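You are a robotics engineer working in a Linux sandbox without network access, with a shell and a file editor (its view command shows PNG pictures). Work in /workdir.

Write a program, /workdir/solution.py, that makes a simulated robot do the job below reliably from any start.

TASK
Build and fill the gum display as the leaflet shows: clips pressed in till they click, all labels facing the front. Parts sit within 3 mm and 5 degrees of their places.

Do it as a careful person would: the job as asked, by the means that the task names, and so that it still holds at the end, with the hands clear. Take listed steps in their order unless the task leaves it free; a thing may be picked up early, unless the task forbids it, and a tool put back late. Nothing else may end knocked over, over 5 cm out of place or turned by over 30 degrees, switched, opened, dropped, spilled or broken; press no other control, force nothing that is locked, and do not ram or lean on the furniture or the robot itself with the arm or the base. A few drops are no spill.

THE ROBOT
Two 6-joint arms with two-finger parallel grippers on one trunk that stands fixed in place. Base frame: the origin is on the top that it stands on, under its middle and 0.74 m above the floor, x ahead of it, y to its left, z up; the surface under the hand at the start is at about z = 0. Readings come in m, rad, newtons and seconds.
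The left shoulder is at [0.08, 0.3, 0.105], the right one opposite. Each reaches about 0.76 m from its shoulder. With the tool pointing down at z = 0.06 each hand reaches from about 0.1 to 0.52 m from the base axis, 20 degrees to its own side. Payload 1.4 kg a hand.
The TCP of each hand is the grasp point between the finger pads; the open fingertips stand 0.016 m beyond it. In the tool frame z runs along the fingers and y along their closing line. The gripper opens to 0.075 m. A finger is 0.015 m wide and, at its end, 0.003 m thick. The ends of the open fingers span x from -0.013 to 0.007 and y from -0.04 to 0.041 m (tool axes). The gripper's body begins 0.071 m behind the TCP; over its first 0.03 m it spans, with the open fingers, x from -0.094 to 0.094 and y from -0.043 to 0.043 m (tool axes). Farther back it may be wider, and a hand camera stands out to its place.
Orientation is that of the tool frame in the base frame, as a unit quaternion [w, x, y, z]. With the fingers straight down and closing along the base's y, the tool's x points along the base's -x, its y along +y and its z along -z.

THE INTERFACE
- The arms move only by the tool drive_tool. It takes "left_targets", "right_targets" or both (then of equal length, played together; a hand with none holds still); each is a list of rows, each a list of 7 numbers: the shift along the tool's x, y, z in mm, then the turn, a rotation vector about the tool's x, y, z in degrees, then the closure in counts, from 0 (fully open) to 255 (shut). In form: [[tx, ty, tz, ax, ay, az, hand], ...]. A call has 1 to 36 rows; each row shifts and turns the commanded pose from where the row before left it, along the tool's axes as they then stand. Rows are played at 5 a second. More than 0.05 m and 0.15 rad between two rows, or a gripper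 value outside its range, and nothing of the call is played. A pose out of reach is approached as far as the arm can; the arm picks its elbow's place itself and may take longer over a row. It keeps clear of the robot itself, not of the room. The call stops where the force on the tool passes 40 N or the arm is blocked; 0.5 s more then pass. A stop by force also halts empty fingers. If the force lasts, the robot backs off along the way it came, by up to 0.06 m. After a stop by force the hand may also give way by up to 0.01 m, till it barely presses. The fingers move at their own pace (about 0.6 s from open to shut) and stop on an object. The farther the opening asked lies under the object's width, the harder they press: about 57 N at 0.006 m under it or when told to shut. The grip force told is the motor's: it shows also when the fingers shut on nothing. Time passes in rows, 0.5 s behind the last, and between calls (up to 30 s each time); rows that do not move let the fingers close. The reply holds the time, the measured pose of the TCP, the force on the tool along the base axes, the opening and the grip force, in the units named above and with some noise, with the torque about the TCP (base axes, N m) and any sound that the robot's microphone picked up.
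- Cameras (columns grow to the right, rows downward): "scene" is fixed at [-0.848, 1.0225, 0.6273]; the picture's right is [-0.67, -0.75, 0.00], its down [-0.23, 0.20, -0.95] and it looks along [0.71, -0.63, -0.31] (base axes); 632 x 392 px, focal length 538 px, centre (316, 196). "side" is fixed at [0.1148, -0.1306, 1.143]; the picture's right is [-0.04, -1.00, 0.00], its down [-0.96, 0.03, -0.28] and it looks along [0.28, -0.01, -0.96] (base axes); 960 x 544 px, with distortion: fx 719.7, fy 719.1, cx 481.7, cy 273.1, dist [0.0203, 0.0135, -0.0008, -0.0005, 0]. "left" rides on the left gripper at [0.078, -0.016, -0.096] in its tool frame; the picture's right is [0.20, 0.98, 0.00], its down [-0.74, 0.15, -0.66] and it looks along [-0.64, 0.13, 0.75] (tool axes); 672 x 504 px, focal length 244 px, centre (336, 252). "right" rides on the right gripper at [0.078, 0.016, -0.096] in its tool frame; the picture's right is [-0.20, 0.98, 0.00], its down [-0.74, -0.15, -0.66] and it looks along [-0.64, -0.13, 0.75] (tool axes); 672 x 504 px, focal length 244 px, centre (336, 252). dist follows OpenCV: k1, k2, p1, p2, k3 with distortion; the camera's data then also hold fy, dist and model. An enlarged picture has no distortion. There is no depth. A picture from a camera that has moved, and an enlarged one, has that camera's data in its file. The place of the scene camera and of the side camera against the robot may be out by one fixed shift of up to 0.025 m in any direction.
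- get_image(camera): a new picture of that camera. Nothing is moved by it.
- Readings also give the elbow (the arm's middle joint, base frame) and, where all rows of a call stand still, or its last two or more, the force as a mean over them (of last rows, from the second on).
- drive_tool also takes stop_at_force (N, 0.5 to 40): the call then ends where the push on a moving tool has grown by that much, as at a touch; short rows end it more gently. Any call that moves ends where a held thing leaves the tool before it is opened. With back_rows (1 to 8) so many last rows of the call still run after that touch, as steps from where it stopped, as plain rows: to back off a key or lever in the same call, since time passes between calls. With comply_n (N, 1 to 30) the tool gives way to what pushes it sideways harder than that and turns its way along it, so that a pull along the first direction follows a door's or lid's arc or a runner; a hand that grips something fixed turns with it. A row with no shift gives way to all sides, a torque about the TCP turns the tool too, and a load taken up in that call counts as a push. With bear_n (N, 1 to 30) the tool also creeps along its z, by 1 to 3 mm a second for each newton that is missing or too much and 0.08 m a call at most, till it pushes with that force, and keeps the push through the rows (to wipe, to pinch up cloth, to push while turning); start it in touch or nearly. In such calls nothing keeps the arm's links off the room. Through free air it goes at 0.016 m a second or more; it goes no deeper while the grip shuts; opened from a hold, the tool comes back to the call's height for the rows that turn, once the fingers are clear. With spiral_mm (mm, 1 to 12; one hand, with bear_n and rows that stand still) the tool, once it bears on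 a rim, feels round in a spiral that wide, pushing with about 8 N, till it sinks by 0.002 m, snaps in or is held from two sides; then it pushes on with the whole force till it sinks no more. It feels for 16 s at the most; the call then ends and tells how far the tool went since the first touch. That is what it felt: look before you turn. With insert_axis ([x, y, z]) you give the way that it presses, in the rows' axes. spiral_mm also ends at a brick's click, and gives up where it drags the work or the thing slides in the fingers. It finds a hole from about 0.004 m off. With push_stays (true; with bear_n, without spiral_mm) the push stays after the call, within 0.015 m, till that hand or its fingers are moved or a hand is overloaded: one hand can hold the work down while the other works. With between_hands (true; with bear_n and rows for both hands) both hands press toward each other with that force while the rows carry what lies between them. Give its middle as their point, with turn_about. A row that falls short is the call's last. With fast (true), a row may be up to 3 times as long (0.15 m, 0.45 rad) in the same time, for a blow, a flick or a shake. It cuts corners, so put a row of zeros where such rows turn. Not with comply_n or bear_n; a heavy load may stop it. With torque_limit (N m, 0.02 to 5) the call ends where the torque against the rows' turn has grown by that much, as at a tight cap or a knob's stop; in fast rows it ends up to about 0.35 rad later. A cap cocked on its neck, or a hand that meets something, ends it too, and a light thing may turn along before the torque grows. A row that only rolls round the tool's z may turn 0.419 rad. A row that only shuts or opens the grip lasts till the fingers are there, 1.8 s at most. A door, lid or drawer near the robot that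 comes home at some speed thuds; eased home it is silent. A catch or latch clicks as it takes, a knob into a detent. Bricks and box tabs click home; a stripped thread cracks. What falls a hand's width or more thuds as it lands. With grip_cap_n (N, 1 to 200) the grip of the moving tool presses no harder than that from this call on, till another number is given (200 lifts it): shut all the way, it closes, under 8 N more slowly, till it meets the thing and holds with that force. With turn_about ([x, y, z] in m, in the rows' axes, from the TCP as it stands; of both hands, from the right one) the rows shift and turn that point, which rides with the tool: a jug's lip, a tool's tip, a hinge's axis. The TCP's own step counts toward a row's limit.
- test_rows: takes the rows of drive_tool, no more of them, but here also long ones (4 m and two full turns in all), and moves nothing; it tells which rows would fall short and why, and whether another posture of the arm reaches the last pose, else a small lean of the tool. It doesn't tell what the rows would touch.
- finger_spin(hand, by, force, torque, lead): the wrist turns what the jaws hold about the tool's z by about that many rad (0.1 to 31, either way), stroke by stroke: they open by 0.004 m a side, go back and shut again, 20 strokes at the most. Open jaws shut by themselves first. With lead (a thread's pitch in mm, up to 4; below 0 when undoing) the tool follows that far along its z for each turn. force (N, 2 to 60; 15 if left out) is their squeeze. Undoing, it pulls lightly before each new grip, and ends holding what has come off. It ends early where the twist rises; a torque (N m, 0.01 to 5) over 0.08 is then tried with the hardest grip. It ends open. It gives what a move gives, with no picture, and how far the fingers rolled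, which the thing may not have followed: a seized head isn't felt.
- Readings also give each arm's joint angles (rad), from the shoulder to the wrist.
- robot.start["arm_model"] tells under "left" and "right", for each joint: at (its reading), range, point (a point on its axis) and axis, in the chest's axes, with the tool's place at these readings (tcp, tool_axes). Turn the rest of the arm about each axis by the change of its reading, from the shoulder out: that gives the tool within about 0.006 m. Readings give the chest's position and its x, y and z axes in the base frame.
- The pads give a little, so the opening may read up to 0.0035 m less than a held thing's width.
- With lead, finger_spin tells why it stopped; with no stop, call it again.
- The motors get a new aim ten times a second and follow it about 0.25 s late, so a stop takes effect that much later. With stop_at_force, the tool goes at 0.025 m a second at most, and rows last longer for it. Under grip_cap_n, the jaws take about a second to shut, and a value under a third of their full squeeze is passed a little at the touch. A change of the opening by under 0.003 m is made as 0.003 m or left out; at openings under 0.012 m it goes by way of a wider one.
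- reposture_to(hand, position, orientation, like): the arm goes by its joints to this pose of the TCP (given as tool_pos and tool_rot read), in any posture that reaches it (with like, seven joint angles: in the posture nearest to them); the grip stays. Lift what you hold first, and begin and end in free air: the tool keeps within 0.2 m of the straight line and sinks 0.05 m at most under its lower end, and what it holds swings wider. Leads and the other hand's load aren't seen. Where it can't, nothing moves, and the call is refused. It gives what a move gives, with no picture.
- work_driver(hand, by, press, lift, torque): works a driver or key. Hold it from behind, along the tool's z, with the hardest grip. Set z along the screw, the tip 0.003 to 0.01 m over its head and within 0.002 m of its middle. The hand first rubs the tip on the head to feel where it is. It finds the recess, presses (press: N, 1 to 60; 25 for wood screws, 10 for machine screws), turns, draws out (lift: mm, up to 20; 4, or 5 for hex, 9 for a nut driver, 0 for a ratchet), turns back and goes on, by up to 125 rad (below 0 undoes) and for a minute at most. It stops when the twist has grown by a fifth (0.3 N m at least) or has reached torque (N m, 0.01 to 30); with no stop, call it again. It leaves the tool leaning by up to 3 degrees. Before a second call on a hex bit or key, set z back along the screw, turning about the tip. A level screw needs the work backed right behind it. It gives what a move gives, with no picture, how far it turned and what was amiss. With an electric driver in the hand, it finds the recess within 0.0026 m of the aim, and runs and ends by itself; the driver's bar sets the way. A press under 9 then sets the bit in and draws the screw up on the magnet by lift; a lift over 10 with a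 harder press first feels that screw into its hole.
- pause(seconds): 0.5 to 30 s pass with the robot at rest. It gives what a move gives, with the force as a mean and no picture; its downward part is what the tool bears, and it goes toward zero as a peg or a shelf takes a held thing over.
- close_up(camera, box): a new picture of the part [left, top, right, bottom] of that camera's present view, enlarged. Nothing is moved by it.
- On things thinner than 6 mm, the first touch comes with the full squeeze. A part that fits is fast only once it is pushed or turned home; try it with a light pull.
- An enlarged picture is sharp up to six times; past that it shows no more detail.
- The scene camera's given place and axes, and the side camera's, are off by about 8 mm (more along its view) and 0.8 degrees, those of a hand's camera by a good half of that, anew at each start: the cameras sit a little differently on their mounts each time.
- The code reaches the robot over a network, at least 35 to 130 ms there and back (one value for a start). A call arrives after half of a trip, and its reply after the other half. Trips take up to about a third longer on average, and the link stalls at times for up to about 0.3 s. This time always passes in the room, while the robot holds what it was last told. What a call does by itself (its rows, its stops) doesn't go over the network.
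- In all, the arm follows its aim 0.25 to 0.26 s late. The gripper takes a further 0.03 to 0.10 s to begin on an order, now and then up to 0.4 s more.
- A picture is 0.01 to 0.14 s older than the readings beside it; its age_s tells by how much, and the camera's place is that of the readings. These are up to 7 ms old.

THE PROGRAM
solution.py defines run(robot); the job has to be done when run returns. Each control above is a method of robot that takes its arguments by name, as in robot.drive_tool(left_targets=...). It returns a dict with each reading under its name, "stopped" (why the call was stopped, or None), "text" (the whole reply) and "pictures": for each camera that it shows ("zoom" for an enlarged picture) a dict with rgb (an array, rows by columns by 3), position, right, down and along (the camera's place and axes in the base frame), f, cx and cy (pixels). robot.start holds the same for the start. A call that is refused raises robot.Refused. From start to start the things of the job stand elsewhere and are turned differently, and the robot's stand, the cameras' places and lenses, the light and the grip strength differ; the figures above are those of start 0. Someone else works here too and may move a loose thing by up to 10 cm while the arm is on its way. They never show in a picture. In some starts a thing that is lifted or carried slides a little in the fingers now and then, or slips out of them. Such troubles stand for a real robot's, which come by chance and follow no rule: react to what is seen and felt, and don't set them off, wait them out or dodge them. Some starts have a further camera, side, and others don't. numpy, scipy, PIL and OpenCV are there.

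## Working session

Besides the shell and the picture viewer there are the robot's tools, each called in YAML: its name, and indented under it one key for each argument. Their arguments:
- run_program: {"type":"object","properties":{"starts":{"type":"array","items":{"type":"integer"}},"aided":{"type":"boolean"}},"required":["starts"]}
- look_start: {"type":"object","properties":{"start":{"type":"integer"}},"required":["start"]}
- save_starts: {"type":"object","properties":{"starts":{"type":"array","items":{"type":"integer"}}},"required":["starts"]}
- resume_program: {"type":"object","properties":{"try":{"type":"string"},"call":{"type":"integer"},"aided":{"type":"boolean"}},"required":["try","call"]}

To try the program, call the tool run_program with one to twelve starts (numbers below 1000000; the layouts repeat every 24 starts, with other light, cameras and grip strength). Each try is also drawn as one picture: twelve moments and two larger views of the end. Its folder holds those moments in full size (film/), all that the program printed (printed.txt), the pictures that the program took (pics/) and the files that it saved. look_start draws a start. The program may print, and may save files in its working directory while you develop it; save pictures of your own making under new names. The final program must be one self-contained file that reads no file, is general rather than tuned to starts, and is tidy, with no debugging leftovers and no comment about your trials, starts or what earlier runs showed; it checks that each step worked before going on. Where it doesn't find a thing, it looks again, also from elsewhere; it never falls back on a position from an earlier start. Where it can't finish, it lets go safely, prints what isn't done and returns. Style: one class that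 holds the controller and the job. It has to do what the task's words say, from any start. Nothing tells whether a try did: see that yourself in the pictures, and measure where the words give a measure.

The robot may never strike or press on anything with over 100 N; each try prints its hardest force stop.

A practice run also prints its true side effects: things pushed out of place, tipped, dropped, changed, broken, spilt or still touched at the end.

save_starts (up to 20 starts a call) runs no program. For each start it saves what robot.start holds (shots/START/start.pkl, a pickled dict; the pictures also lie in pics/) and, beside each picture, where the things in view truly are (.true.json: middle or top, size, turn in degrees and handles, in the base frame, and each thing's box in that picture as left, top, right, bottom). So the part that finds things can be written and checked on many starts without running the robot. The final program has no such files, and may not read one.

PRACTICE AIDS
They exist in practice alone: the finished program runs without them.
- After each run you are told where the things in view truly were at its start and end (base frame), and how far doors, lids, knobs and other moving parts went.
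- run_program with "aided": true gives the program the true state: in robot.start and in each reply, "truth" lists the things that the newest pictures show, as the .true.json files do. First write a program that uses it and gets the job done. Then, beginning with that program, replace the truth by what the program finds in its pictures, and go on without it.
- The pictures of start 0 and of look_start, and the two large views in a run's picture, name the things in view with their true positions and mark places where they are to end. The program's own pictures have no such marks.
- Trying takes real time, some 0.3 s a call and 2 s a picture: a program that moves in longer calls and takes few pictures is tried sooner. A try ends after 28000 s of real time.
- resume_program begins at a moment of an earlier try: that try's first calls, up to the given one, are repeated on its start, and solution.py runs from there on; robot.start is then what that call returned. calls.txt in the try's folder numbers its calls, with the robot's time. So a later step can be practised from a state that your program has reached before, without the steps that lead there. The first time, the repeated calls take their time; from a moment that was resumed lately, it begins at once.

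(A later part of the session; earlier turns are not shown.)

```bash
cd /workdir && sed -n 331,624p src/i_job.py; cat src/z_dev.py
```

```text
        self.things.append(sign)
        self.polish(sign, views, spread([6, 6, 2], [0.5, 0.5, 3]))
        if sum(print_ahead(sign, view) for view in views) < 0:
            sign.pose = sign.pose @ turn(2, np.pi)

    def take_stock(self, views):
        """Finds the parts that are still missing."""
        wanted = [place.kind.name for place in self.places if not place.thing]
        for thing in self.loose():
            wanted.remove(thing.kind.name)
        self.discover(wanted, views, 0.25)

    def loose(self):
        return [thing for thing in self.things
                if thing.kind.grips and not any(place.thing is thing for place in self.places)]

    def follow(self, thing, view):
        """Moves a loose part to where a view shows it, at its place or near it."""
        self.cover([view], thing)
        centre, best = centre_of(thing), 0.2
        for spot in [centre] + spots(thing.kind, [view], centre * [1, 1, 0], (0.15, 0.15))[:4]:
            scores, poses = match(thing.kind, [view], spot)
            scores -= norm((spot - centre)[:2]) + 0.04 * norm(gap(poses, thing.pose)[:, 3:]).clip(max=1.5)
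            if scores.max() > best:
                best, found = scores.max(), poses[scores.argmax()]
            if best > 0.5:
                break
        if best > 0.2:
            thing.pose = found

    def inspect(self, arm, thing):
        """Takes a close look at a loose part and its neighbours; from elsewhere again if it does not show."""
        before, in_holder = [], centre_of(thing)[2] > 0.07
        for _ in range(3):
            self.go_and_see(arm, thing, before)
            view = self.look(arm)
            for each in sorted(self.loose(), key=lambda each: each is thing):
                if norm(centre_of(each) - centre_of(thing)) < 0.2 and centre_of(each)[2] < 0.07:
                    self.follow(each, view)
            view, guesses = self.look(arm, corners_of(thing)), [thing.pose] * 4
            if not in_holder:
                self.cover([view], thing)
                guesses = likeliest(*match(thing.kind, [view], centre_of(thing)), 5)
            fit = self.fit(view, thing, spread([4, 4, 3], [1, 1, 4]), guesses)
            if fit.quality > GOOD_FIT:
                thing.pose = fit.pose
                return
        self.things = [each for each in self.things if each is not thing]
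        raise RuntimeError(f"the {thing.kind.name} is not where it was")

    # ------------------------------------------------------------ planning

    def grip_costs(self, arm, grips, thing, T, place=None):
        """What it costs to take or leave a part at pose T with each grip; infinite where that cannot be done."""
        holds = stacked(grips, "pose")
        tools, backs = T @ holds, T @ holds @ stacked(grips, "back")
        lift = shift(self.base.pose[:3, :3] @ ENTRY) if place else LIFT
        costs = reach_costs(arm, tools, backs, lift @ tools)
        for width in np.unique(stacked(grips, "width")[np.isfinite(costs)]):
            chosen = np.isfinite(costs) & (stacked(grips, "width") == width)
            q = np.linspace(*inverse(arm.root, np.array([tools[chosen], backs[chosen]])), 3).reshape(-1, 6)
            opening = width + (RELEASE_PLAY if place else GRIP_PLAY)
            whole, others = self.space(arm, opening, [thing]), self.space(arm, opening, [thing, self.base])
            whole.floor, others.floor = apply(T, thing.kind.shape.corners)[:, 2].min(), -0.015
            free = np.where(room(whole, q) > 0.001, room(others, q), 0)
            costs[chosen] += crowding(free.reshape(3, -1).min(0))
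        if place and place.clips:
            chosen = np.isfinite(costs)
            q = inverse(arm.root, tools[chosen])
            lean = PRESS_FORCES[-1] * lean_per_newton(arm.root, q, inv(holds[chosen])[:, :3, 3])
            costs[chosen] += 3 * norm(lean[:, 3:]) + 20 * (0.03 - slack(read_joints(arm.errors, q) + lean)).clip(0)
        return np.where(stacked(grips, "seats") | (not place), costs, np.inf)

    def free_stations(self, thing):
        """The costs of the grips at the stations on the table, where there is room for the part."""
        stations = thing.kind.stations
        obstacles = FIXTURES + obstacles_of(each for each in self.things if each is not thing)
        free = clearance(apply(stations.table, thing.kind.points[::4]), 0, obstacles, enough=0.06)
        return stations.table_costs + np.float32(2 * crowding(free - 0.02))[:, None]

    def meeting(self, thing, costs, *hands):
        """The best station in the air at which two (arm, grip) can both hold a part, or None."""
        air = thing.kind.stations.air
        costs = costs + 8 * (0.2 - norm(air[:, :2, 3] - self.base.pose[:2, 3])).clip(0)
        for T in air[np.argsort(costs)[:min(40, np.isfinite(costs).sum())]]:
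            ways = [inverse(arm.root, T @ grip.pose @ shift(np.outer([0, 0.6, 1.3], grip.back[:3, 3])))
                    for arm, grip in hands]
            fine = all(slack(read_joints(arm.errors, q)).min() > 0.03 for (arm, _), q in zip(hands, ways))
            for (arm, grip), q, (other, its_grip), its_q in zip(hands, ways, hands[::-1], ways[::-1]):
                space = self.space(arm, grip.width + GRIP_PLAY, [thing], apply(inv(grip.pose), thing.kind.points))
                fine = fine and room(space, q).min() > ROOM
                space.tool, space.obstacles = tool_balls(grip.width + GRIP_PLAY), []
                space.other = arm_balls(other.root, its_q[0], tool_balls(its_grip.width))
                fine = fine and room(space, q).min() > 0.003
                space.tool = HAND_BALLS
                fine = fine and room(space, q).min() > 0.012
            if fine:
                return T
        return None

    def plan(self, thing, place):
        """The first step of the cheapest way to bring a part to its place, or None if there is no way.

        A step names the arm and its grip, and where the part goes: into its place, to the taker or onto the table.
        """
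        kind, arms = thing.kind, list(self.arms.values())
        hands = [(arm, grip) for arm in arms for grip in kind.grips]
        holder = next((arm for arm in arms if arm.load is thing), None)
        if holder:
            held = next(k for k, (arm, grip) in enumerate(hands) if arm is holder and grip is holder.grip.pattern)
            hands[held] = holder, holder.grip
            start = np.where(np.arange(len(hands)) == held, 0, np.inf)
        else:
            start = np.concatenate([self.grip_costs(arm, kind.grips, thing, thing.pose) for arm in arms])
        goals = place.pose @ kind.twins
        finish = np.array([np.concatenate([
            self.grip_costs(arm, [grip for each, grip in hands if each is arm], thing, self.base.pose @ goal, place)
            for arm in arms]) for goal in goals])
        holding = np.array([grip.cost for _, grip in hands])
        table, pairs = self.free_stations(thing), kind.stations.pair_costs.copy()
        for _ in range(150):
            chain, cost = cheapest_chain(start, finish.min(0), holding, table, pairs)
            if not np.isfinite(cost):
                break
            steps = []
            for (this, station), (then, _) in zip(chain, chain[1:]):
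                if station is None:
                    T = self.meeting(thing, kind.stations.air_costs[:, [this, then]].sum(1), hands[this], hands[then])
                    steps.append(Record(action="pass", pose=T, taker=hands[then]) if T is not None else None)
                    if T is None:
                        pairs[this, then] = np.inf
                else:
                    T = kind.stations.table[station]
                    possible = np.isfinite([self.grip_costs(arm, kind.grips, thing, T) for arm in arms]).ravel()
                    table[station, ~possible] = np.inf
                    steps.append(Record(action="rest", pose=T) if possible[[this, then]].all() else None)
            steps.append(Record(action="seat", pose=goals[finish[:, chain[-1][0]].argmin()]))
            if all(steps):
                steps[0].arm, steps[0].grip = hands[chain[0][0]]
                steps[0].cost = cost
                return steps[0]
        return None

    # ------------------------------------------------------------ handling the parts

    def grasp(self, arm, thing, grip, standoff, prior):
        """Comes up to a part, looks at it once more and closes the fingers on it."""
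        arm.asked_opening = grip.width + GRIP_PLAY
        self.travel(arm, self.posture(arm, thing.pose @ grip.pose @ grip.back @ shift(-standoff * Z)))
        T = self.tool(arm) @ self.measure(arm, thing, prior) @ grip.pose
        self.slide(arm, T @ grip.back @ shift(0.013 * Z))
        self.settle(arm, T, np.array([FINGER_TIP * Z]), 1.2 * MM, 4)
        miss = gap(inv(T) @ self.tool(arm), np.eye(4)) * [1, 0, 1, 0, 1, 0]
        self.set_opening(arm, 0)
        if not max(grip.width - 4 * MM, 0.6 * MM) < arm.opening < grip.width + 2.5 * MM:
            raise RuntimeError(f"the fingers did not get the {thing.kind.name}")
        arm.load, arm.grip = thing, Record(**{**vars(grip), "pose": grip.pose @ nudge(np.eye(4), miss), "pattern": grip})

    def let_go(self, arm):
        """Takes the push off the held part, opens and backs away from it."""
        self.drive(arm, paced([arm.aim, arm.q], 0.02))
        arm.load = None
        self.set_opening(arm, arm.grip.width + RELEASE_PLAY)
        self.slide(arm, self.tool(arm) @ arm.grip.back)

    def pick(self, arm, thing, grip):
        self.make_way(arm)
        self.grasp(arm, thing, grip, 0, spread(3, 1))
        self.slide(arm, LIFT @ self.tool(arm), step=0.01)
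        self.measure_load(arm)

    def hand_over(self, giver, T, taker, grip):
        self.travel(giver, self.posture(giver, T @ giver.grip.pose))
        self.grasp(taker, giver.load, grip, 0.008, spread(4, 1.5))
        self.let_go(giver)
        self.park(giver)
        self.measure_load(taker)

    def set_down(self, arm, T):
        thing, tool = arm.load, T @ arm.grip.pose
        self.travel(arm, self.posture(arm, LIFT @ tool))
        self.slide(arm, shift(0.008 * Z) @ tool)
        self.press(arm, tool, 2)
        self.let_go(arm)
        thing.pose = T

    def lower_into(self, arm, place, goal):
        """Sets the held part into its place by sight; returns the tool's pose with the part home."""
        self.travel(arm, self.posture(arm, self.base.pose @ shift(ENTRY) @ goal @ arm.grip.pose))
        base = self.base.pose
        for _ in range(5):
            self.slide(arm, base @ shift([0, -0.001, place.depth + 0.013]) @ goal @ arm.grip.pose)
            self.measure_load(arm)
            base = self.tool(arm) @ self.measure(arm, self.base, spread(3, 0.7))
            home = base @ goal @ arm.grip.pose
            corners = place.kind.shape.corners
            sole = apply(inv(arm.grip.pose), corners[corners[:, 2] < MM])
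            self.slide(arm, shift((place.depth + 0.007) * Z) @ home, 1.0)
            self.settle(arm, shift((place.depth + 0.003) * Z) @ home, sole, np.array([0.7, 0.7, 2.5]) * MM, 6)
            place.clicked = self.press(arm, home, 4 if place.depth else 1.5)
            height = (apply(self.tool(arm), sole) - apply(home, sole))[:, 2].mean()
            if place.clicked or height < 2.6 * MM:
                return home
        raise RuntimeError(f"the {place.kind.name} does not go into its place")

    def seat(self, arm, place, goal):
        thing, home = arm.load, self.lower_into(arm, place, goal)
        if place.clips:
            place.clicked = place.clicked or any(self.press(arm, home, force) for force in PRESS_FORCES)
        self.let_go(arm)
        place.thing, thing.pose = thing, self.base.pose @ goal

    # ------------------------------------------------------------ the job

    def advance(self, place):
        """Takes up a part for a place, and seats it or leaves it where it can be taken better."""
        things = [thing for thing in self.loose() if thing.kind is place.kind]
        if not things:
            self.take_stock(self.survey(0.35))
            raise RuntimeError(f"no {place.kind.name} was in sight")
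        plans = [(self.plan(thing, place), thing) for thing in things]
        step, thing = min(plans, key=lambda item: item[0].cost if item[0] else np.inf)
        self.inspect(step.arm if step else self.arms["left" if thing.pose[1, 3] > 0 else "right"], thing)
        for _ in range(6):
            step = self.plan(thing, place)
            if not step:
                break
            if not step.arm.load:
                self.pick(step.arm, thing, step.grip)
            elif step.action == "pass":
                self.hand_over(step.arm, step.pose, *step.taker)
            elif step.action == "rest":
                return self.set_down(step.arm, step.pose)
            else:
                return self.seat(step.arm, place, step.pose)
        raise RuntimeError(f"no way to bring the {place.kind.name} to its place")

    def recover(self):
        """Gets both hands empty and clear after a step has gone wrong."""
        for arm in sorted(self.arms.values(), key=lambda arm: bool(arm.load)):
            if arm.load and arm.opening < 0.6 * MM:
                arm.load.pose, arm.load = shift(centre_of(arm.load) * [1, 1, 0]) @ arm.load.kind.rests[0], None
            if arm.load:
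                self.put_away(arm)
            elif not arm.asked_opening:
                self.set_opening(arm, arm.opening + GRIP_PLAY)
            self.park(arm)

    def put_away(self, arm):
        """Sets the held part down on a free spot of the table."""
        thing, stations = arm.load, arm.load.kind.stations
        column = [each is arm and grip is arm.grip.pattern for each in self.arms.values() for grip in thing.kind.grips]
        costs = self.free_stations(thing)[:, column.index(True)] + 3 * norm(stations.table[:, :3, 3] - thing.pose[:3, 3])
        for T in stations.table[np.argsort(costs)[:60]]:
            if np.isfinite(self.grip_costs(arm, [arm.grip], thing, T)):
                return self.set_down(arm, T)
        self.let_go(arm)

    def prepare(self):
        for arm in self.arms.values():
            path = [arm.q, raised(self.space(arm, 0), arm.q, 0.07), np.r_[arm.q[0], -0.1, 1.5, 1.4, 0, arm.q[5]]]
            self.drive(arm, paced(path))
        for arm in self.arms.values():
            self.park(arm)
        views = self.survey()
        self.learn_cameras(views)
        self.find_base(views)
        self.find_fixtures(views)
        self.take_stock(views)
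        for place in self.places:
            alike = [kind.stations for kind in self.kinds.values() if kind.stations and kind.shape is place.kind.shape]
            place.kind.stations = alike[0] if alike else make_stations(place.kind, self.arms.values(), self.rng)

    def attempt(self, step, *arguments):
        """Takes a step and tells whether it worked."""
        try:
            step(*arguments)
        except (RuntimeError, self.robot.Refused) as trouble:
            self.trouble = trouble
            return False
        return True

    def build(self):
        self.prepare()
        for place in self.places:
            for _ in range(4):
                if not place.thing and not self.attempt(self.advance, place):
                    self.attempt(self.recover)
        for arm in self.arms.values():
            self.park(arm)


def run(robot):
    DisplayBuilder(robot).build()


# ======================= development hooks
import pickle,time,traceback,functools
np.set_printoptions(precision=2,suppress=True,linewidth=200)
U=np.r_[[1e3]*3,[180/np.pi]*3]
class Taped:
    def __init__(s,robot):
        s.robot=robot;s.start=robot.start;s.Refused=robot.Refused;s.n=0;s.t=0;s.wait=0;s.last=robot.start
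        s.f=open('tape.pkl','wb') if getattr(robot,'offline',None) is not True else None;s.put('start',{},robot.start)
    def put(s,name,k,r):
        if s.f: pickle.dump((name,k,{**r,'pictures':{c:{a:b for a,b in p.items() if a!='rgb'} for c,p in (r.get('pictures') or {}).items()}}),s.f);s.f.flush()
    def __getattr__(s,name):
        def call(**k):
            t=time.time();s.n+=1
            try: r=getattr(s.robot,name)(**k)
            except s.Refused as e: s.put(name,k,{'refused':str(e)});raise
            s.wait+=time.time()-t;s.put(name,k,r);s.t=r.get('time_s',s.t)
            if 'left_opening' in r: s.last=r
            return r
        return call
def xyz(T): return '(%d,%d,%d y%d t%d)'%(*(T[:3,3]*1e3),np.arctan2(T[1,0],T[0,0])/DEG,np.arccos(np.clip(T[2,2],-1,1))/DEG)
def gname(g): T=g.pose;return 'tip(%d,%d,%d) dir%s w%d'%(*(apply(T,FINGER_TIP*Z)*1e3),T[:3,2].round(1),g.width*1e3)
class Dev(DisplayBuilder):
    def __init__(s,robot):
        s.log=open('log.txt','w');s.t0=time.time();super().__init__(Taped(robot))
    def p(s,*a): print('%d %.0fs'%(s.robot.n,s.robot.t),*a,file=s.log,flush=True)
    def drive(s,arm,Q):
        try: return super().drive(arm,Q)
        finally:
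            r=s.robot.last
            if r.get('stopped') or r.get('heard'): s.p('  !!',r.get('stopped'),r.get('heard'))
            extra=[l for l in r['text'].split('\n') if l and not l.startswith(('left_','right_','chest','time_s','heard','left joints allow','right joints allow'))]
            if extra!=getattr(s,'extra',None) and len(' '.join(extra))>30: s.p('  text',' '.join(extra)[:300])
            s.extra=extra
    def travel(s,arm,q):
        super().travel(arm,q);e=abs(arm.q-arm.aim).max()/DEG
        if e>2.5: s.p('  LAG',arm.hand,(arm.q-arm.aim)/DEG)
    def fit(s,view,thing,prior,guesses=None):
        f=super().fit(view,thing,prior,guesses);sh=thing.kind.shape
        s.p('   fit',view.hand[0],thing.kind.name,'q%.2f'%f.quality,(gap(f.pose,thing.pose,sh.centre)*U).round(1),'sd',(np.sqrt(np.diag(f.covariance))*U).round(1))
        im=view.rgb.astype(np.uint8)[...,::-1].copy()
        for u in outline(sh,f.pose,view,s.blockers(view,thing)).pixels: cv2.circle(im,tuple((u*8).round().astype(int)),7,(0,0,255),-1,cv2.LINE_AA,3)
        cv2.imwrite('fit_%04d_%s.jpg'%(s.robot.n,thing.kind.name.split()[-1]),im)
        return f
    def take_stock(s,views):
        super().take_stock(views);s.p('stock',len(s.things),*['%s%s'%(t.kind.name,xyz(t.pose)) for t in s.things]);s.p('errors',*[a.errors[:6]*ERROR_SPREAD[:6]/DEG for a in s.arms.values()])
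        pickle.dump([(t.kind.name,t.pose) for t in s.things],open('stock%d.pkl'%sum(bool(p.thing) for p in s.places),'wb'))
    def plan(s,thing,place):
        t=time.time();r=super().plan(thing,place)
        s.p(' plan',thing.kind.name,xyz(thing.pose),r and '%s %s %s %s cost %.1f'%(r.arm.hand,gname(r.grip),r.action,xyz(r.pose),r.cost),'%.1fs'%(time.time()-t));return r
    def settle(s,arm,T,points,*a):
        n=s.robot.n;super().settle(arm,T,points,*a);s.p('  settle',s.robot.n-n,(gap(s.tool(arm),T,points.mean(0))*U).round(1))
    def press(s,arm,T,force):
        r=super().press(arm,T,force);s.p('  press',force,r,(gap(arm.grip.pose@inv(T)@s.tool(arm)@inv(arm.grip.pose),np.eye(4))*U).round(1),s.robot.last[arm.hand+'_contact_force']);return r
    def set_opening(s,arm,w):
        super().set_opening(arm,w)
        if not w: s.p('  shut',arm.hand,'%.1f'%(arm.opening*1e3),s.robot.last[arm.hand+'_grip_force'])
    def grasp(s,arm,thing,grip,*a): s.p(' grasp',arm.hand,gname(grip));super().grasp(arm,thing,grip,*a)
    def advance(s,place):
        s.p('PLACE',place.kind.name,xyz(place.pose),'cpu %.0f'%(time.time()-s.t0-s.robot.wait))
        super().advance(place)
        s.p('DONE' if place.thing else 'RESTED',place.kind.name,'clicked' if place.clicked else 'NOCLICK' if place.clips else '')
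    def find_base(s,views):
        global calibrate
        c0=calibrate
        def calibrate(arms,sightings,base):
            B=c0(arms,sightings,base);pickle.dump(({h:Record(hand=h,errors=a.errors,root=a.root,fingers=a.fingers,mount=a.mount,table=a.table) for h,a in arms.items()},sightings,B),open('sight.pkl','wb'));return B
        try: super().find_base(views)
        finally: calibrate=c0
    def attempt(s,*a):
        r=super().attempt(*a)
        if not r: e=s.trouble;s.p('TROUBLE',e,*dict.fromkeys(f.name for f in traceback.extract_tb(e.__traceback__)[1:]))
        return r
```

```bash
cd /workdir && cat ed.py rp.py ck.py sim.py t2.py src/r_all.py src/r_survey.py && ls runs worlds
```

```text
def sub(f,*pairs):
    s=open('/workdir/src/'+f+'.py').read()
    for a,b in zip(pairs[::2],pairs[1::2]):
        assert s.count(a)==1,(f,s.count(a),a)
        s=s.replace(a,b)
    open('/workdir/src/'+f+'.py','w').write(s)
def setdef(f,new,after=None):
    """replace (or insert after another) a def by name"""
    import re
    s=open('/workdir/src/'+f+'.py').read();new=new.strip('\n')+'\n'
    ind,name=re.match(r'( *)def (\w+)',new).groups()
    def span(name):
        m=re.search(r'^'+ind+r'def '+name+r'\(.*\n(?:(?:\n)*'+ind+r' +\S.*\n)+',s,re.M);return m and m.span()
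    if after: a=b=span(after)[1];new=('\n' if ind else '\n\n')+new
    else: a,b=span(name)
    open('/workdir/src/'+f+'.py','w').write(s[:a]+new+s[b:])
def deldef(f,name,ind=''):
    import re
    s=open('/workdir/src/'+f+'.py').read()
    s,n=re.subn(r'^'+ind+r'def '+name+r'\(.*\n(?:(?:\n)*'+ind+r' +\S.*\n)+\n*','',s,flags=re.M);assert n==1
    open('/workdir/src/'+f+'.py','w').write(s)
# offline replay helpers
import os;os.environ["OMP_NUM_THREADS"]=os.environ["OPENBLAS_NUM_THREADS"]="1"
import os,sys,glob,json,pickle,time
os.system('cd /workdir && OUT=/tmp/dev_%d.py sh mk.sh src/z_dev.py'%os.getpid())
exec(compile(open('/tmp/dev_%d.py'%os.getpid()).read(),'/tmp/dev_%d.py'%os.getpid(),'exec'))
from mont import mont
from tr import truth
def pic(f):
    p=json.load(open(f[:-4]+'.json'));p['rgb']=cv2.imread(f)[...,::-1].copy();return p
def tape(d):
    f=open(d+'/tape.pkl','rb');T=[]
    while True:
        try: T.append(pickle.load(f))
        except EOFError: return T
class Mock:
    """perfect kinematics, pictures in the order of a run"""
    offline=True
    class Refused(Exception): pass
    def __init__(s,d,start):
        s.files=[f for f in sorted(glob.glob(d+'/pics/*.png'),key=lambda f:int(os.path.basename(f).split('_')[0])) if '/000_' not in f] if d else []
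        s.start=pickle.load(open(f'/workdir/shots/{start}/start.pkl','rb'));s.r={k:v for k,v in s.start.items() if k!='pictures'};s.r['text']='';s.r['stopped']=None
        s.T={h:pose(Rotation.from_quat(np.roll(s.r[h+'_tool_rot'],-1)).as_matrix(),s.r[h+'_tool_pos']) for h in SIDE}
    def put(s,h):
        q=inverse(arm_root(h),s.T[h]);s.r[h+'_tool_pos']=s.T[h][:3,3].copy()
        s.r[h+'_joint angles']=np.insert(q*np.where([1,0,0,0,1,1],-SIDE[h],1)+[0,0,0,0,np.pi/2,0],2,0).tolist();return dict(s.r)
    def drive_tool(s,**k):
        for h in SIDE:
            for r in k.get(h+'_targets',[]):
                assert norm(np.array(r[:3]))<=50 and norm(np.array(r[3:6]))*DEG<=.15,r
                s.T[h]=s.T[h]@pose(rot(np.array(r[3:6])*DEG),np.array(r[:3])*MM);s.r[h+'_opening']=(1-r[6]/255)*.075;s.r['time_s']+=.2
            s.put(h)
        s.r['time_s']+=.6
        return dict(s.r)
    def reposture_to(s,hand,position,orientation,like): s.T[hand]=pose(Rotation.from_quat(np.roll(orientation,-1)).as_matrix(),position);return s.put(hand)
    def get_image(s,camera): return {'pictures':{camera:pic(s.files.pop(0))}}
    def close_up(s,camera,box): return {'pictures':{'zoom':pic(s.files.pop(0))}}
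def scratch():
    os.makedirs('/tmp/scr%d'%os.getpid(),exist_ok=True);os.chdir('/tmp/scr%d'%os.getpid())
def _hook(t,e,tb): print('EXC',t.__name__,e,*['\n  %s:%d %s'%(f.name,f.lineno,f.line) for f in traceback.extract_tb(tb)[-4:]])
sys.excepthook=_hook
def surveyed(s,d):
    """Dev with calibrated arms, things and the survey's views"""
    w='/workdir/worlds/%d'%s if not os.path.exists(d+'/tape.pkl') or '018_' in d else d
    scratch();D=Dev(Mock(d,s%24));arms,G,B=pickle.load(open(w+'/sight.pkl','rb'))
    for h,a in arms.items(): vars(D.arms[h]).update(vars(a))
    for a in D.arms.values(): D.park(a)
    V=D.survey() if d else None
    D.things=[Record(kind=D.kinds[n],pose=T) for n,T in pickle.load(open(w+'/stock0.pkl','rb'))];D.base=D.things[0]
    return D,V
def crop(v,p,r=50,size=260,cov=True,items=()):
    u=project(v,apply(inv(v.pose),np.array(p)));im=v.rgb[...,::-1].copy();k=size/2/r
    if cov: im[cv2.Canny(v.covered*255,50,50)>0]=(255,0,0)
    im=cv2.warpAffine(im,np.c_[np.eye(2)*k,-(u-r)*k],(size,size),flags=cv2.INTER_CUBIC)
    for t in items:
        for w in outline(t.kind.shape,t.pose,v,[]).pixels: cv2.circle(im,tuple(((w-u+r)*k*8).round().astype(int)),6,(0,0,255),-1,cv2.LINE_AA,3)
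    return im
def sees(v,p): c=apply(inv(v.pose),np.array(p));return c[2]>0 and in_picture(v,project(v,c))
def run_view(d,n,D=None):
    """the view taken at call n of a run"""
    T=tape(d) if not hasattr(run_view,'c') or run_view.c[0]!=d else run_view.c[1];run_view.c=d,T
    files=[f for f in sorted(glob.glob(d+'/pics/*.png'),key=lambda f:int(os.path.basename(f).split('_')[0])) if '/000_' not in f]
    calls=[i for i,t in enumerate(T) if t[0] in('get_image','close_up')];r=[t[2] for t in T[:n] if 'left_opening' in t[2]][-1]
    D.read(r);D.robot.robot.files=[files[calls.index(n)]];arm=D.arms[T[n][1]['camera']];return D.look(arm)
def run_dev(d):
    scratch();D=Dev(Mock(None,0));arms,G,B=pickle.load(open(d+'/sight.pkl','rb'))
    for h,a in arms.items(): vars(D.arms[h]).update(vars(a))
    D.things=[Record(kind=D.kinds[n],pose=T) for n,T in pickle.load(open(d+'/stock0.pkl','rb'))];D.base=D.things[0];return D
# stock vs truth; with R as first argument: replay the survey first
exec(open('/workdir/rp.py').read())
K=make_kinds();cv2.setNumThreads(1)
N={'display base':'base','header sign':'sign','lane divider':'divider','front rail':'rail','pusher':'pusher','mint price ticket':'mint ticket',**{f+' gum pot':f+' pot' for f in LANE_X}}
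A=sys.argv[1:];rep=A[0]=='R'
for d in A[rep:]:
    s=int(d.split('start')[1])
    if rep:
        w='/workdir/worlds/%d'%s;os.makedirs(w,exist_ok=True);os.chdir(w);make_stations=lambda *a:None
        Dev(Mock('/workdir/'+d,s%24)).prepare();os.chdir('/workdir');d=w
    if not os.path.exists(d+'/stock0.pkl'): continue
    S=pickle.load(open(d+'/stock0.pkl','rb'));out=[]
    for t in truth(s%24):
        n=N.get(t['name'],t['name']);c=[((apply(T,K[m].shape.centre)-t['centre'])*1e3,T) for m,T in S if m==n]
        if not c: out.append('NO '+n);continue
        e,T=min(c,key=lambda c:norm(c[0]))
        if n=='base': out.insert(0,'base %s'%e.round())
        elif norm(e)>8 or abs(e[2])>5: out.append('%s %s'%(n,e.round()))
        if n=='sign' and np.cos(np.arctan2(T[1,0],T[0,0])-t['yaw']*DEG)<.99: out.append('SIGNYAW')
    print(s,len(S),*out,flush=True)
# whole job with perfect perception, on saved worlds
exec(open('/workdir/rp.py').read())
class Sim(Dev):
    def look(s,arm,around=None): return None
    def measure(s,arm,thing,prior): return inv(s.tool(arm))@thing.pose
    def inspect(s,arm,thing): s.go_and_see(arm,thing,[])
    def check(s,*a): return True
    def read(s,r):
        super().read(r)
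        for a in s.arms.values():
            if not a.asked_opening: a.opening=a.w
    def grasp(s,arm,thing,grip,*a): arm.w=grip.width;s.acts+=arm.hand[0].upper();super().grasp(arm,thing,grip,*a)
    def set_down(s,*a): s.acts+='_';super().set_down(*a)
    def press(s,arm,T,force): s.slide(arm,T);return force>10
for st in map(int,sys.argv[1:]):
    w='/workdir/worlds/%d'%st;os.makedirs(w+'/sim',exist_ok=True);os.chdir(w+'/sim');t0=time.time()
    D=Sim(Mock(None,st%24));arms,G,B=pickle.load(open(w+'/sight.pkl','rb'))
    for h,a in arms.items(): vars(D.arms[h]).update(vars(a))
    for n in ('survey','learn_cameras','find_base','find_fixtures','take_stock'): setattr(D,n,lambda *a:None)
    D.prepare();D.things=[Record(kind=D.kinds[n],pose=T) for n,T in pickle.load(open(w+'/stock0.pkl','rb'))];D.base=D.things[0];out=[]
    for t in truth(st%24):
        if 'pot' in t['name']: x=min(D.things,key=lambda x:norm(centre_of(x)-t['centre']));x.pose=turn(2,t['yaw']*DEG,x.pose[:3,3])
    for pl in D.places:
        D.acts=''
        for k in range(4):
            try: D.advance(pl)
            except RuntimeError as e:
                D.acts+='!%s@%s!'%(str(e)[:11].replace(' ','-'),[f.name for f in traceback.extract_tb(e.__traceback__) if f.name not in('travel','posture','slide')][-1]);D.recover()
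                if 'no way' in str(e) or 'in sight' in str(e): break
            if pl.thing: break
        if not pl.thing:
            c=[t for t in D.loose() if t.kind is pl.kind]
            if c: D.acts+=xyz(c[0].pose).replace(' ','');pl.thing=c[0];c[0].pose=D.base.pose@pl.pose
        out.append(pl.kind.name.split()[-1][:2]+':'+D.acts)
    print(st,'%.0fs cpu %.0f'%(D.robot.t,time.time()-t0),*out,flush=True)
exec(open('/workdir/rp.py').read())
for s in map(int,sys.argv[1:]):
    scratch();D=Dev(Mock('/workdir/runs/%s_start%d'%('021' if s<12 else '018',s),s));d0=D.discover
    def disc(names,V,least):
        if names!=['full holder']: return d0(names,V,least)
        k=D.kinds[names[0]];R=[match(k,V,sp) for sp in spots(k,V,*WORKSPACE)[:8]];t=[t for t in truth(s) if 'sign' in t['name']][0]
        print(s,*['%.2f/%d'%(sc.max(),1e3*norm(P[sc.argmax()][:2,3]-t['centre'][:2])) for sc,P in R],flush=True);raise RuntimeError
    D.discover=disc
    try: D.prepare()
    except RuntimeError: pass
def run(robot):
    s=Dev(robot);s.build();s.p('END')
def run(robot):
    s=Dev(robot);s.prepare();s.p('cpu',time.time()-s.t0-s.robot.wait)
runs:
004_start0
005_start0
006_start0
007_start0
007_start1
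007_start10
007_start11
007_start2
007_start3
007_start4
007_start5
007_start6
007_start7
007_start8
007_start9
008_start0
009_start0
010_start0
011_start0
012_start0
013_start0
014_start0
015_start0
015_start1
015_start3
015_start5
016_start0
017_start12
017_start13
017_start14
017_start15
017_start16
017_start17
017_start18
017_start19
017_start20
017_start21
017_start22
017_start23
018_start12
018_start13
018_start14
018_start15
018_start16
018_start17
018_start18
018_start19
018_start20
018_start21
018_start22
018_start23
019_start0
019_start18
020_start0
020_start1
020_start2
021_start1
021_start10
021_start11
021_start2
021_start3
021_start4
021_start5
021_start6
021_start7
021_start8
021_start9
022_start0
022_start1
022_start2

worlds:
0
1
10
11
12
13
14
15
16
17
18
19
2
20
21
22
23
3
4
5
6
7
8
9
```

```bash
cd /workdir && ls runs/019_start0 | head -30 && cut -c1-170 runs/019_start0/log.txt | sed -n 1,20p && grep -n "PLACE\|DONE\|TROUBLE" runs/019_start0/log.txt | cut -c1-150
```

```text
calls.txt
film
film.png
fit_0039_base.jpg
fit_0039_leaflet.jpg
fit_0039_sign.jpg
fit_0042_base.jpg
fit_0044_base.jpg
fit_0046_base.jpg
fit_0048_base.jpg
fit_0050_base.jpg
fit_0053_base.jpg
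fit_0055_base.jpg
fit_0057_base.jpg
fit_0059_base.jpg
fit_0061_base.jpg
fit_0061_leaflet.jpg
fit_0061_sign.jpg
fit_0064_divider.jpg
fit_0066_divider.jpg
fit_0072_divider.jpg
fit_0075_divider.jpg
fit_0076_base.jpg
fit_0087_divider.jpg
fit_0089_divider.jpg
fit_0097_divider.jpg
fit_0100_divider.jpg
fit_0101_base.jpg
fit_0113_divider.jpg
fit_0115_divider.jpg
39 61s    fit l base q0.62 [ 12.3  -7.6  -0.6   2.7   6.  -93. ] sd [0.2 0.7 0.7 0.1 0.1 0.1]
39 61s    fit l base q0.85 [ -0.4  -3.8 -19.9   0.1  -2.9 176.8] sd [0.1 0.3 0.5 0.1 0.2 0.1]
39 61s    fit l base q0.83 [   6.2    0.4   -3.6    1.2    1.  -175.9] sd [0.3 0.2 0.5 0.1 0.2 0.1]
39 61s    fit r base q0.40 [  5.9  14.   -9.8   3.8  -0.7 179.7] sd [0.4 0.4 0.6 0.2 0.1 0.1]
39 61s    fit r base q0.81 [  -4.4    7.7   -4.7    3.6   -4.5 -178.3] sd [0.1 0.2 0.4 0.2 0.2 0.1]
39 61s    fit r base q0.86 [  -5.5    0.2    9.2    5.4   -0.4 -178.3] sd [0.1 0.1 0.4 0.3 0.3 0.1]
39 61s    fit r base q0.82 [   6.4    2.3    2.2    0.6    1.1 -178.6] sd [0.1 0.1 0.4 0.3 0.2 0.1]
39 61s    fit r base q0.80 [ 11.4  10.2   0.7   0.4  -1.2 -88.8] sd [0.3 0.4 1.2 0.5 0.5 0.2]
39 61s    fit l leaflet q0.83 [-18.4  -0.2  -0.8   0.9  -0.4   0.5] sd [3.  0.6 5.6 0.2 0.8 0.2]
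39 61s    fit r leaflet q0.72 [-19.9  -0.6   3.1   0.8  -0.    0.5] sd [0.6 1.3 0.9 0.7 0.5 0.4]
39 61s    fit l leaflet q0.72 [-26.1   5.9   5.3   0.8   0.4   0.2] sd [0.7 0.4 0.2 0.1 0.4 0.1]
39 61s    fit l sign q0.81 [-1.3  3.1 -9.3 -0.2  1.  -2.5] sd [0.6 2.7 1.  0.8 0.4 1. ]
39 61s    fit r sign q0.83 [ 0.1 -1.6 -2.4  0.6  0.5 -0.8] sd [0.1 0.2 0.6 0.2 0.2 0.1]
39 61s    fit r sign q0.78 [ 1.2 -2.  -1.9 -0.3  0.3 -0.6] sd [0.2 0.3 0.7 0.2 0.2 0.1]
42 74s    fit l base q0.88 [ 2.9  1.   0.6 -0.3 -0.  -0. ] sd [0.  0.1 0.1 0.  0.1 0. ]
44 80s    fit l base q0.86 [-1.4  1.8 -1.6  0.8 -0.1 -0.1] sd [0.  0.1 0.1 0.  0.  0. ]
46 82s    fit l base q0.88 [ 0.  -0.2  0.4 -0.2 -0.   0.2] sd [0.1 0.  0.1 0.  0.1 0. ]
48 89s    fit l base q0.85 [-0.6 -0.3  0.6 -0.2  0.1 -0.2] sd [0.1 0.  0.1 0.  0.  0. ]
50 91s    fit l base q0.86 [ 1.6  1.3  0.4 -0.1 -0.2  0.1] sd [0.  0.  0.1 0.  0.1 0. ]
53 98s    fit r base q0.88 [0.9 1.9 0.3 0.4 0.1 0.2] sd [0.1 0.1 0.1 0.1 0.  0. ]
33:61 118s PLACE divider (-99,10,9 y90 t0) cpu 29
53:84 163s DONE divider clicked
54:84 163s PLACE divider (-33,10,9 y90 t0) cpu 31
72:109 190s DONE divider clicked
73:109 190s PLACE divider (33,10,9 y90 t0) cpu 33
97:146 241s DONE divider clicked
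98:146 241s PLACE divider (99,10,9 y90 t0) cpu 36
122:189 299s DONE divider clicked
123:189 299s PLACE pusher (-66,59,9 y0 t0) cpu 38
152:242 364s DONE pusher clicked
153:242 364s PLACE pusher (0,59,9 y0 t0) cpu 41
177:277 416s DONE pusher clicked
178:277 416s PLACE pusher (66,59,9 y0 t0) cpu 43
205:323 477s DONE pusher clicked
206:323 477s PLACE rail (0,-62,9 y0 t0) cpu 45
226:352 519s TROUBLE the left arm was stopped: stopped in row 8 (left hand): the arm was blocked; the commanded pose is now the measured one advance s
231:360 533s PLACE rail (0,-62,9 y0 t0) cpu 48
250:388 571s DONE rail NOCLICK
251:388 571s PLACE mint ticket (-66,-90,9 y0 t0) cpu 49
279:438 633s DONE mint ticket clicked
280:438 633s PLACE strawberry ticket (0,-90,9 y0 t0) cpu 52
306:481 685s DONE strawberry ticket clicked
307:481 685s PLACE lemon ticket (66,-90,9 y0 t0) cpu 55
325:508 726s PLACE lemon ticket (66,-90,9 y0 t0) cpu 57
342:535 762s DONE lemon ticket clicked
343:535 762s PLACE mint pot (-66,19,14 y0 t0) cpu 59
358:557 784s DONE mint pot 
359:557 784s PLACE strawberry pot (0,19,14 y0 t0) cpu 62
373:572 803s TROUBLE the base is not where it should be advance seat lower_into measure
375:579 818s PLACE strawberry pot (0,19,14 y0 t0) cpu 66
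390:606 848s DONE strawberry pot 
391:606 848s PLACE lemon pot (66,19,14 y0 t0) cpu 68
406:628 873s DONE lemon pot 
407:628 873s PLACE mint pot (-66,-30,14 y0 t0) cpu 70
421:650 894s DONE mint pot 
422:650 894s PLACE strawberry pot (0,-30,14 y0 t0) cpu 72
436:672 917s DONE strawberry pot 
437:672 917s PLACE lemon pot (66,-30,14 y0 t0) cpu 74
451:700 950s DONE lemon pot 
452:700 950s PLACE sign (0,92,14 y0 t0) cpu 75
477:751 1017s DONE sign 
```

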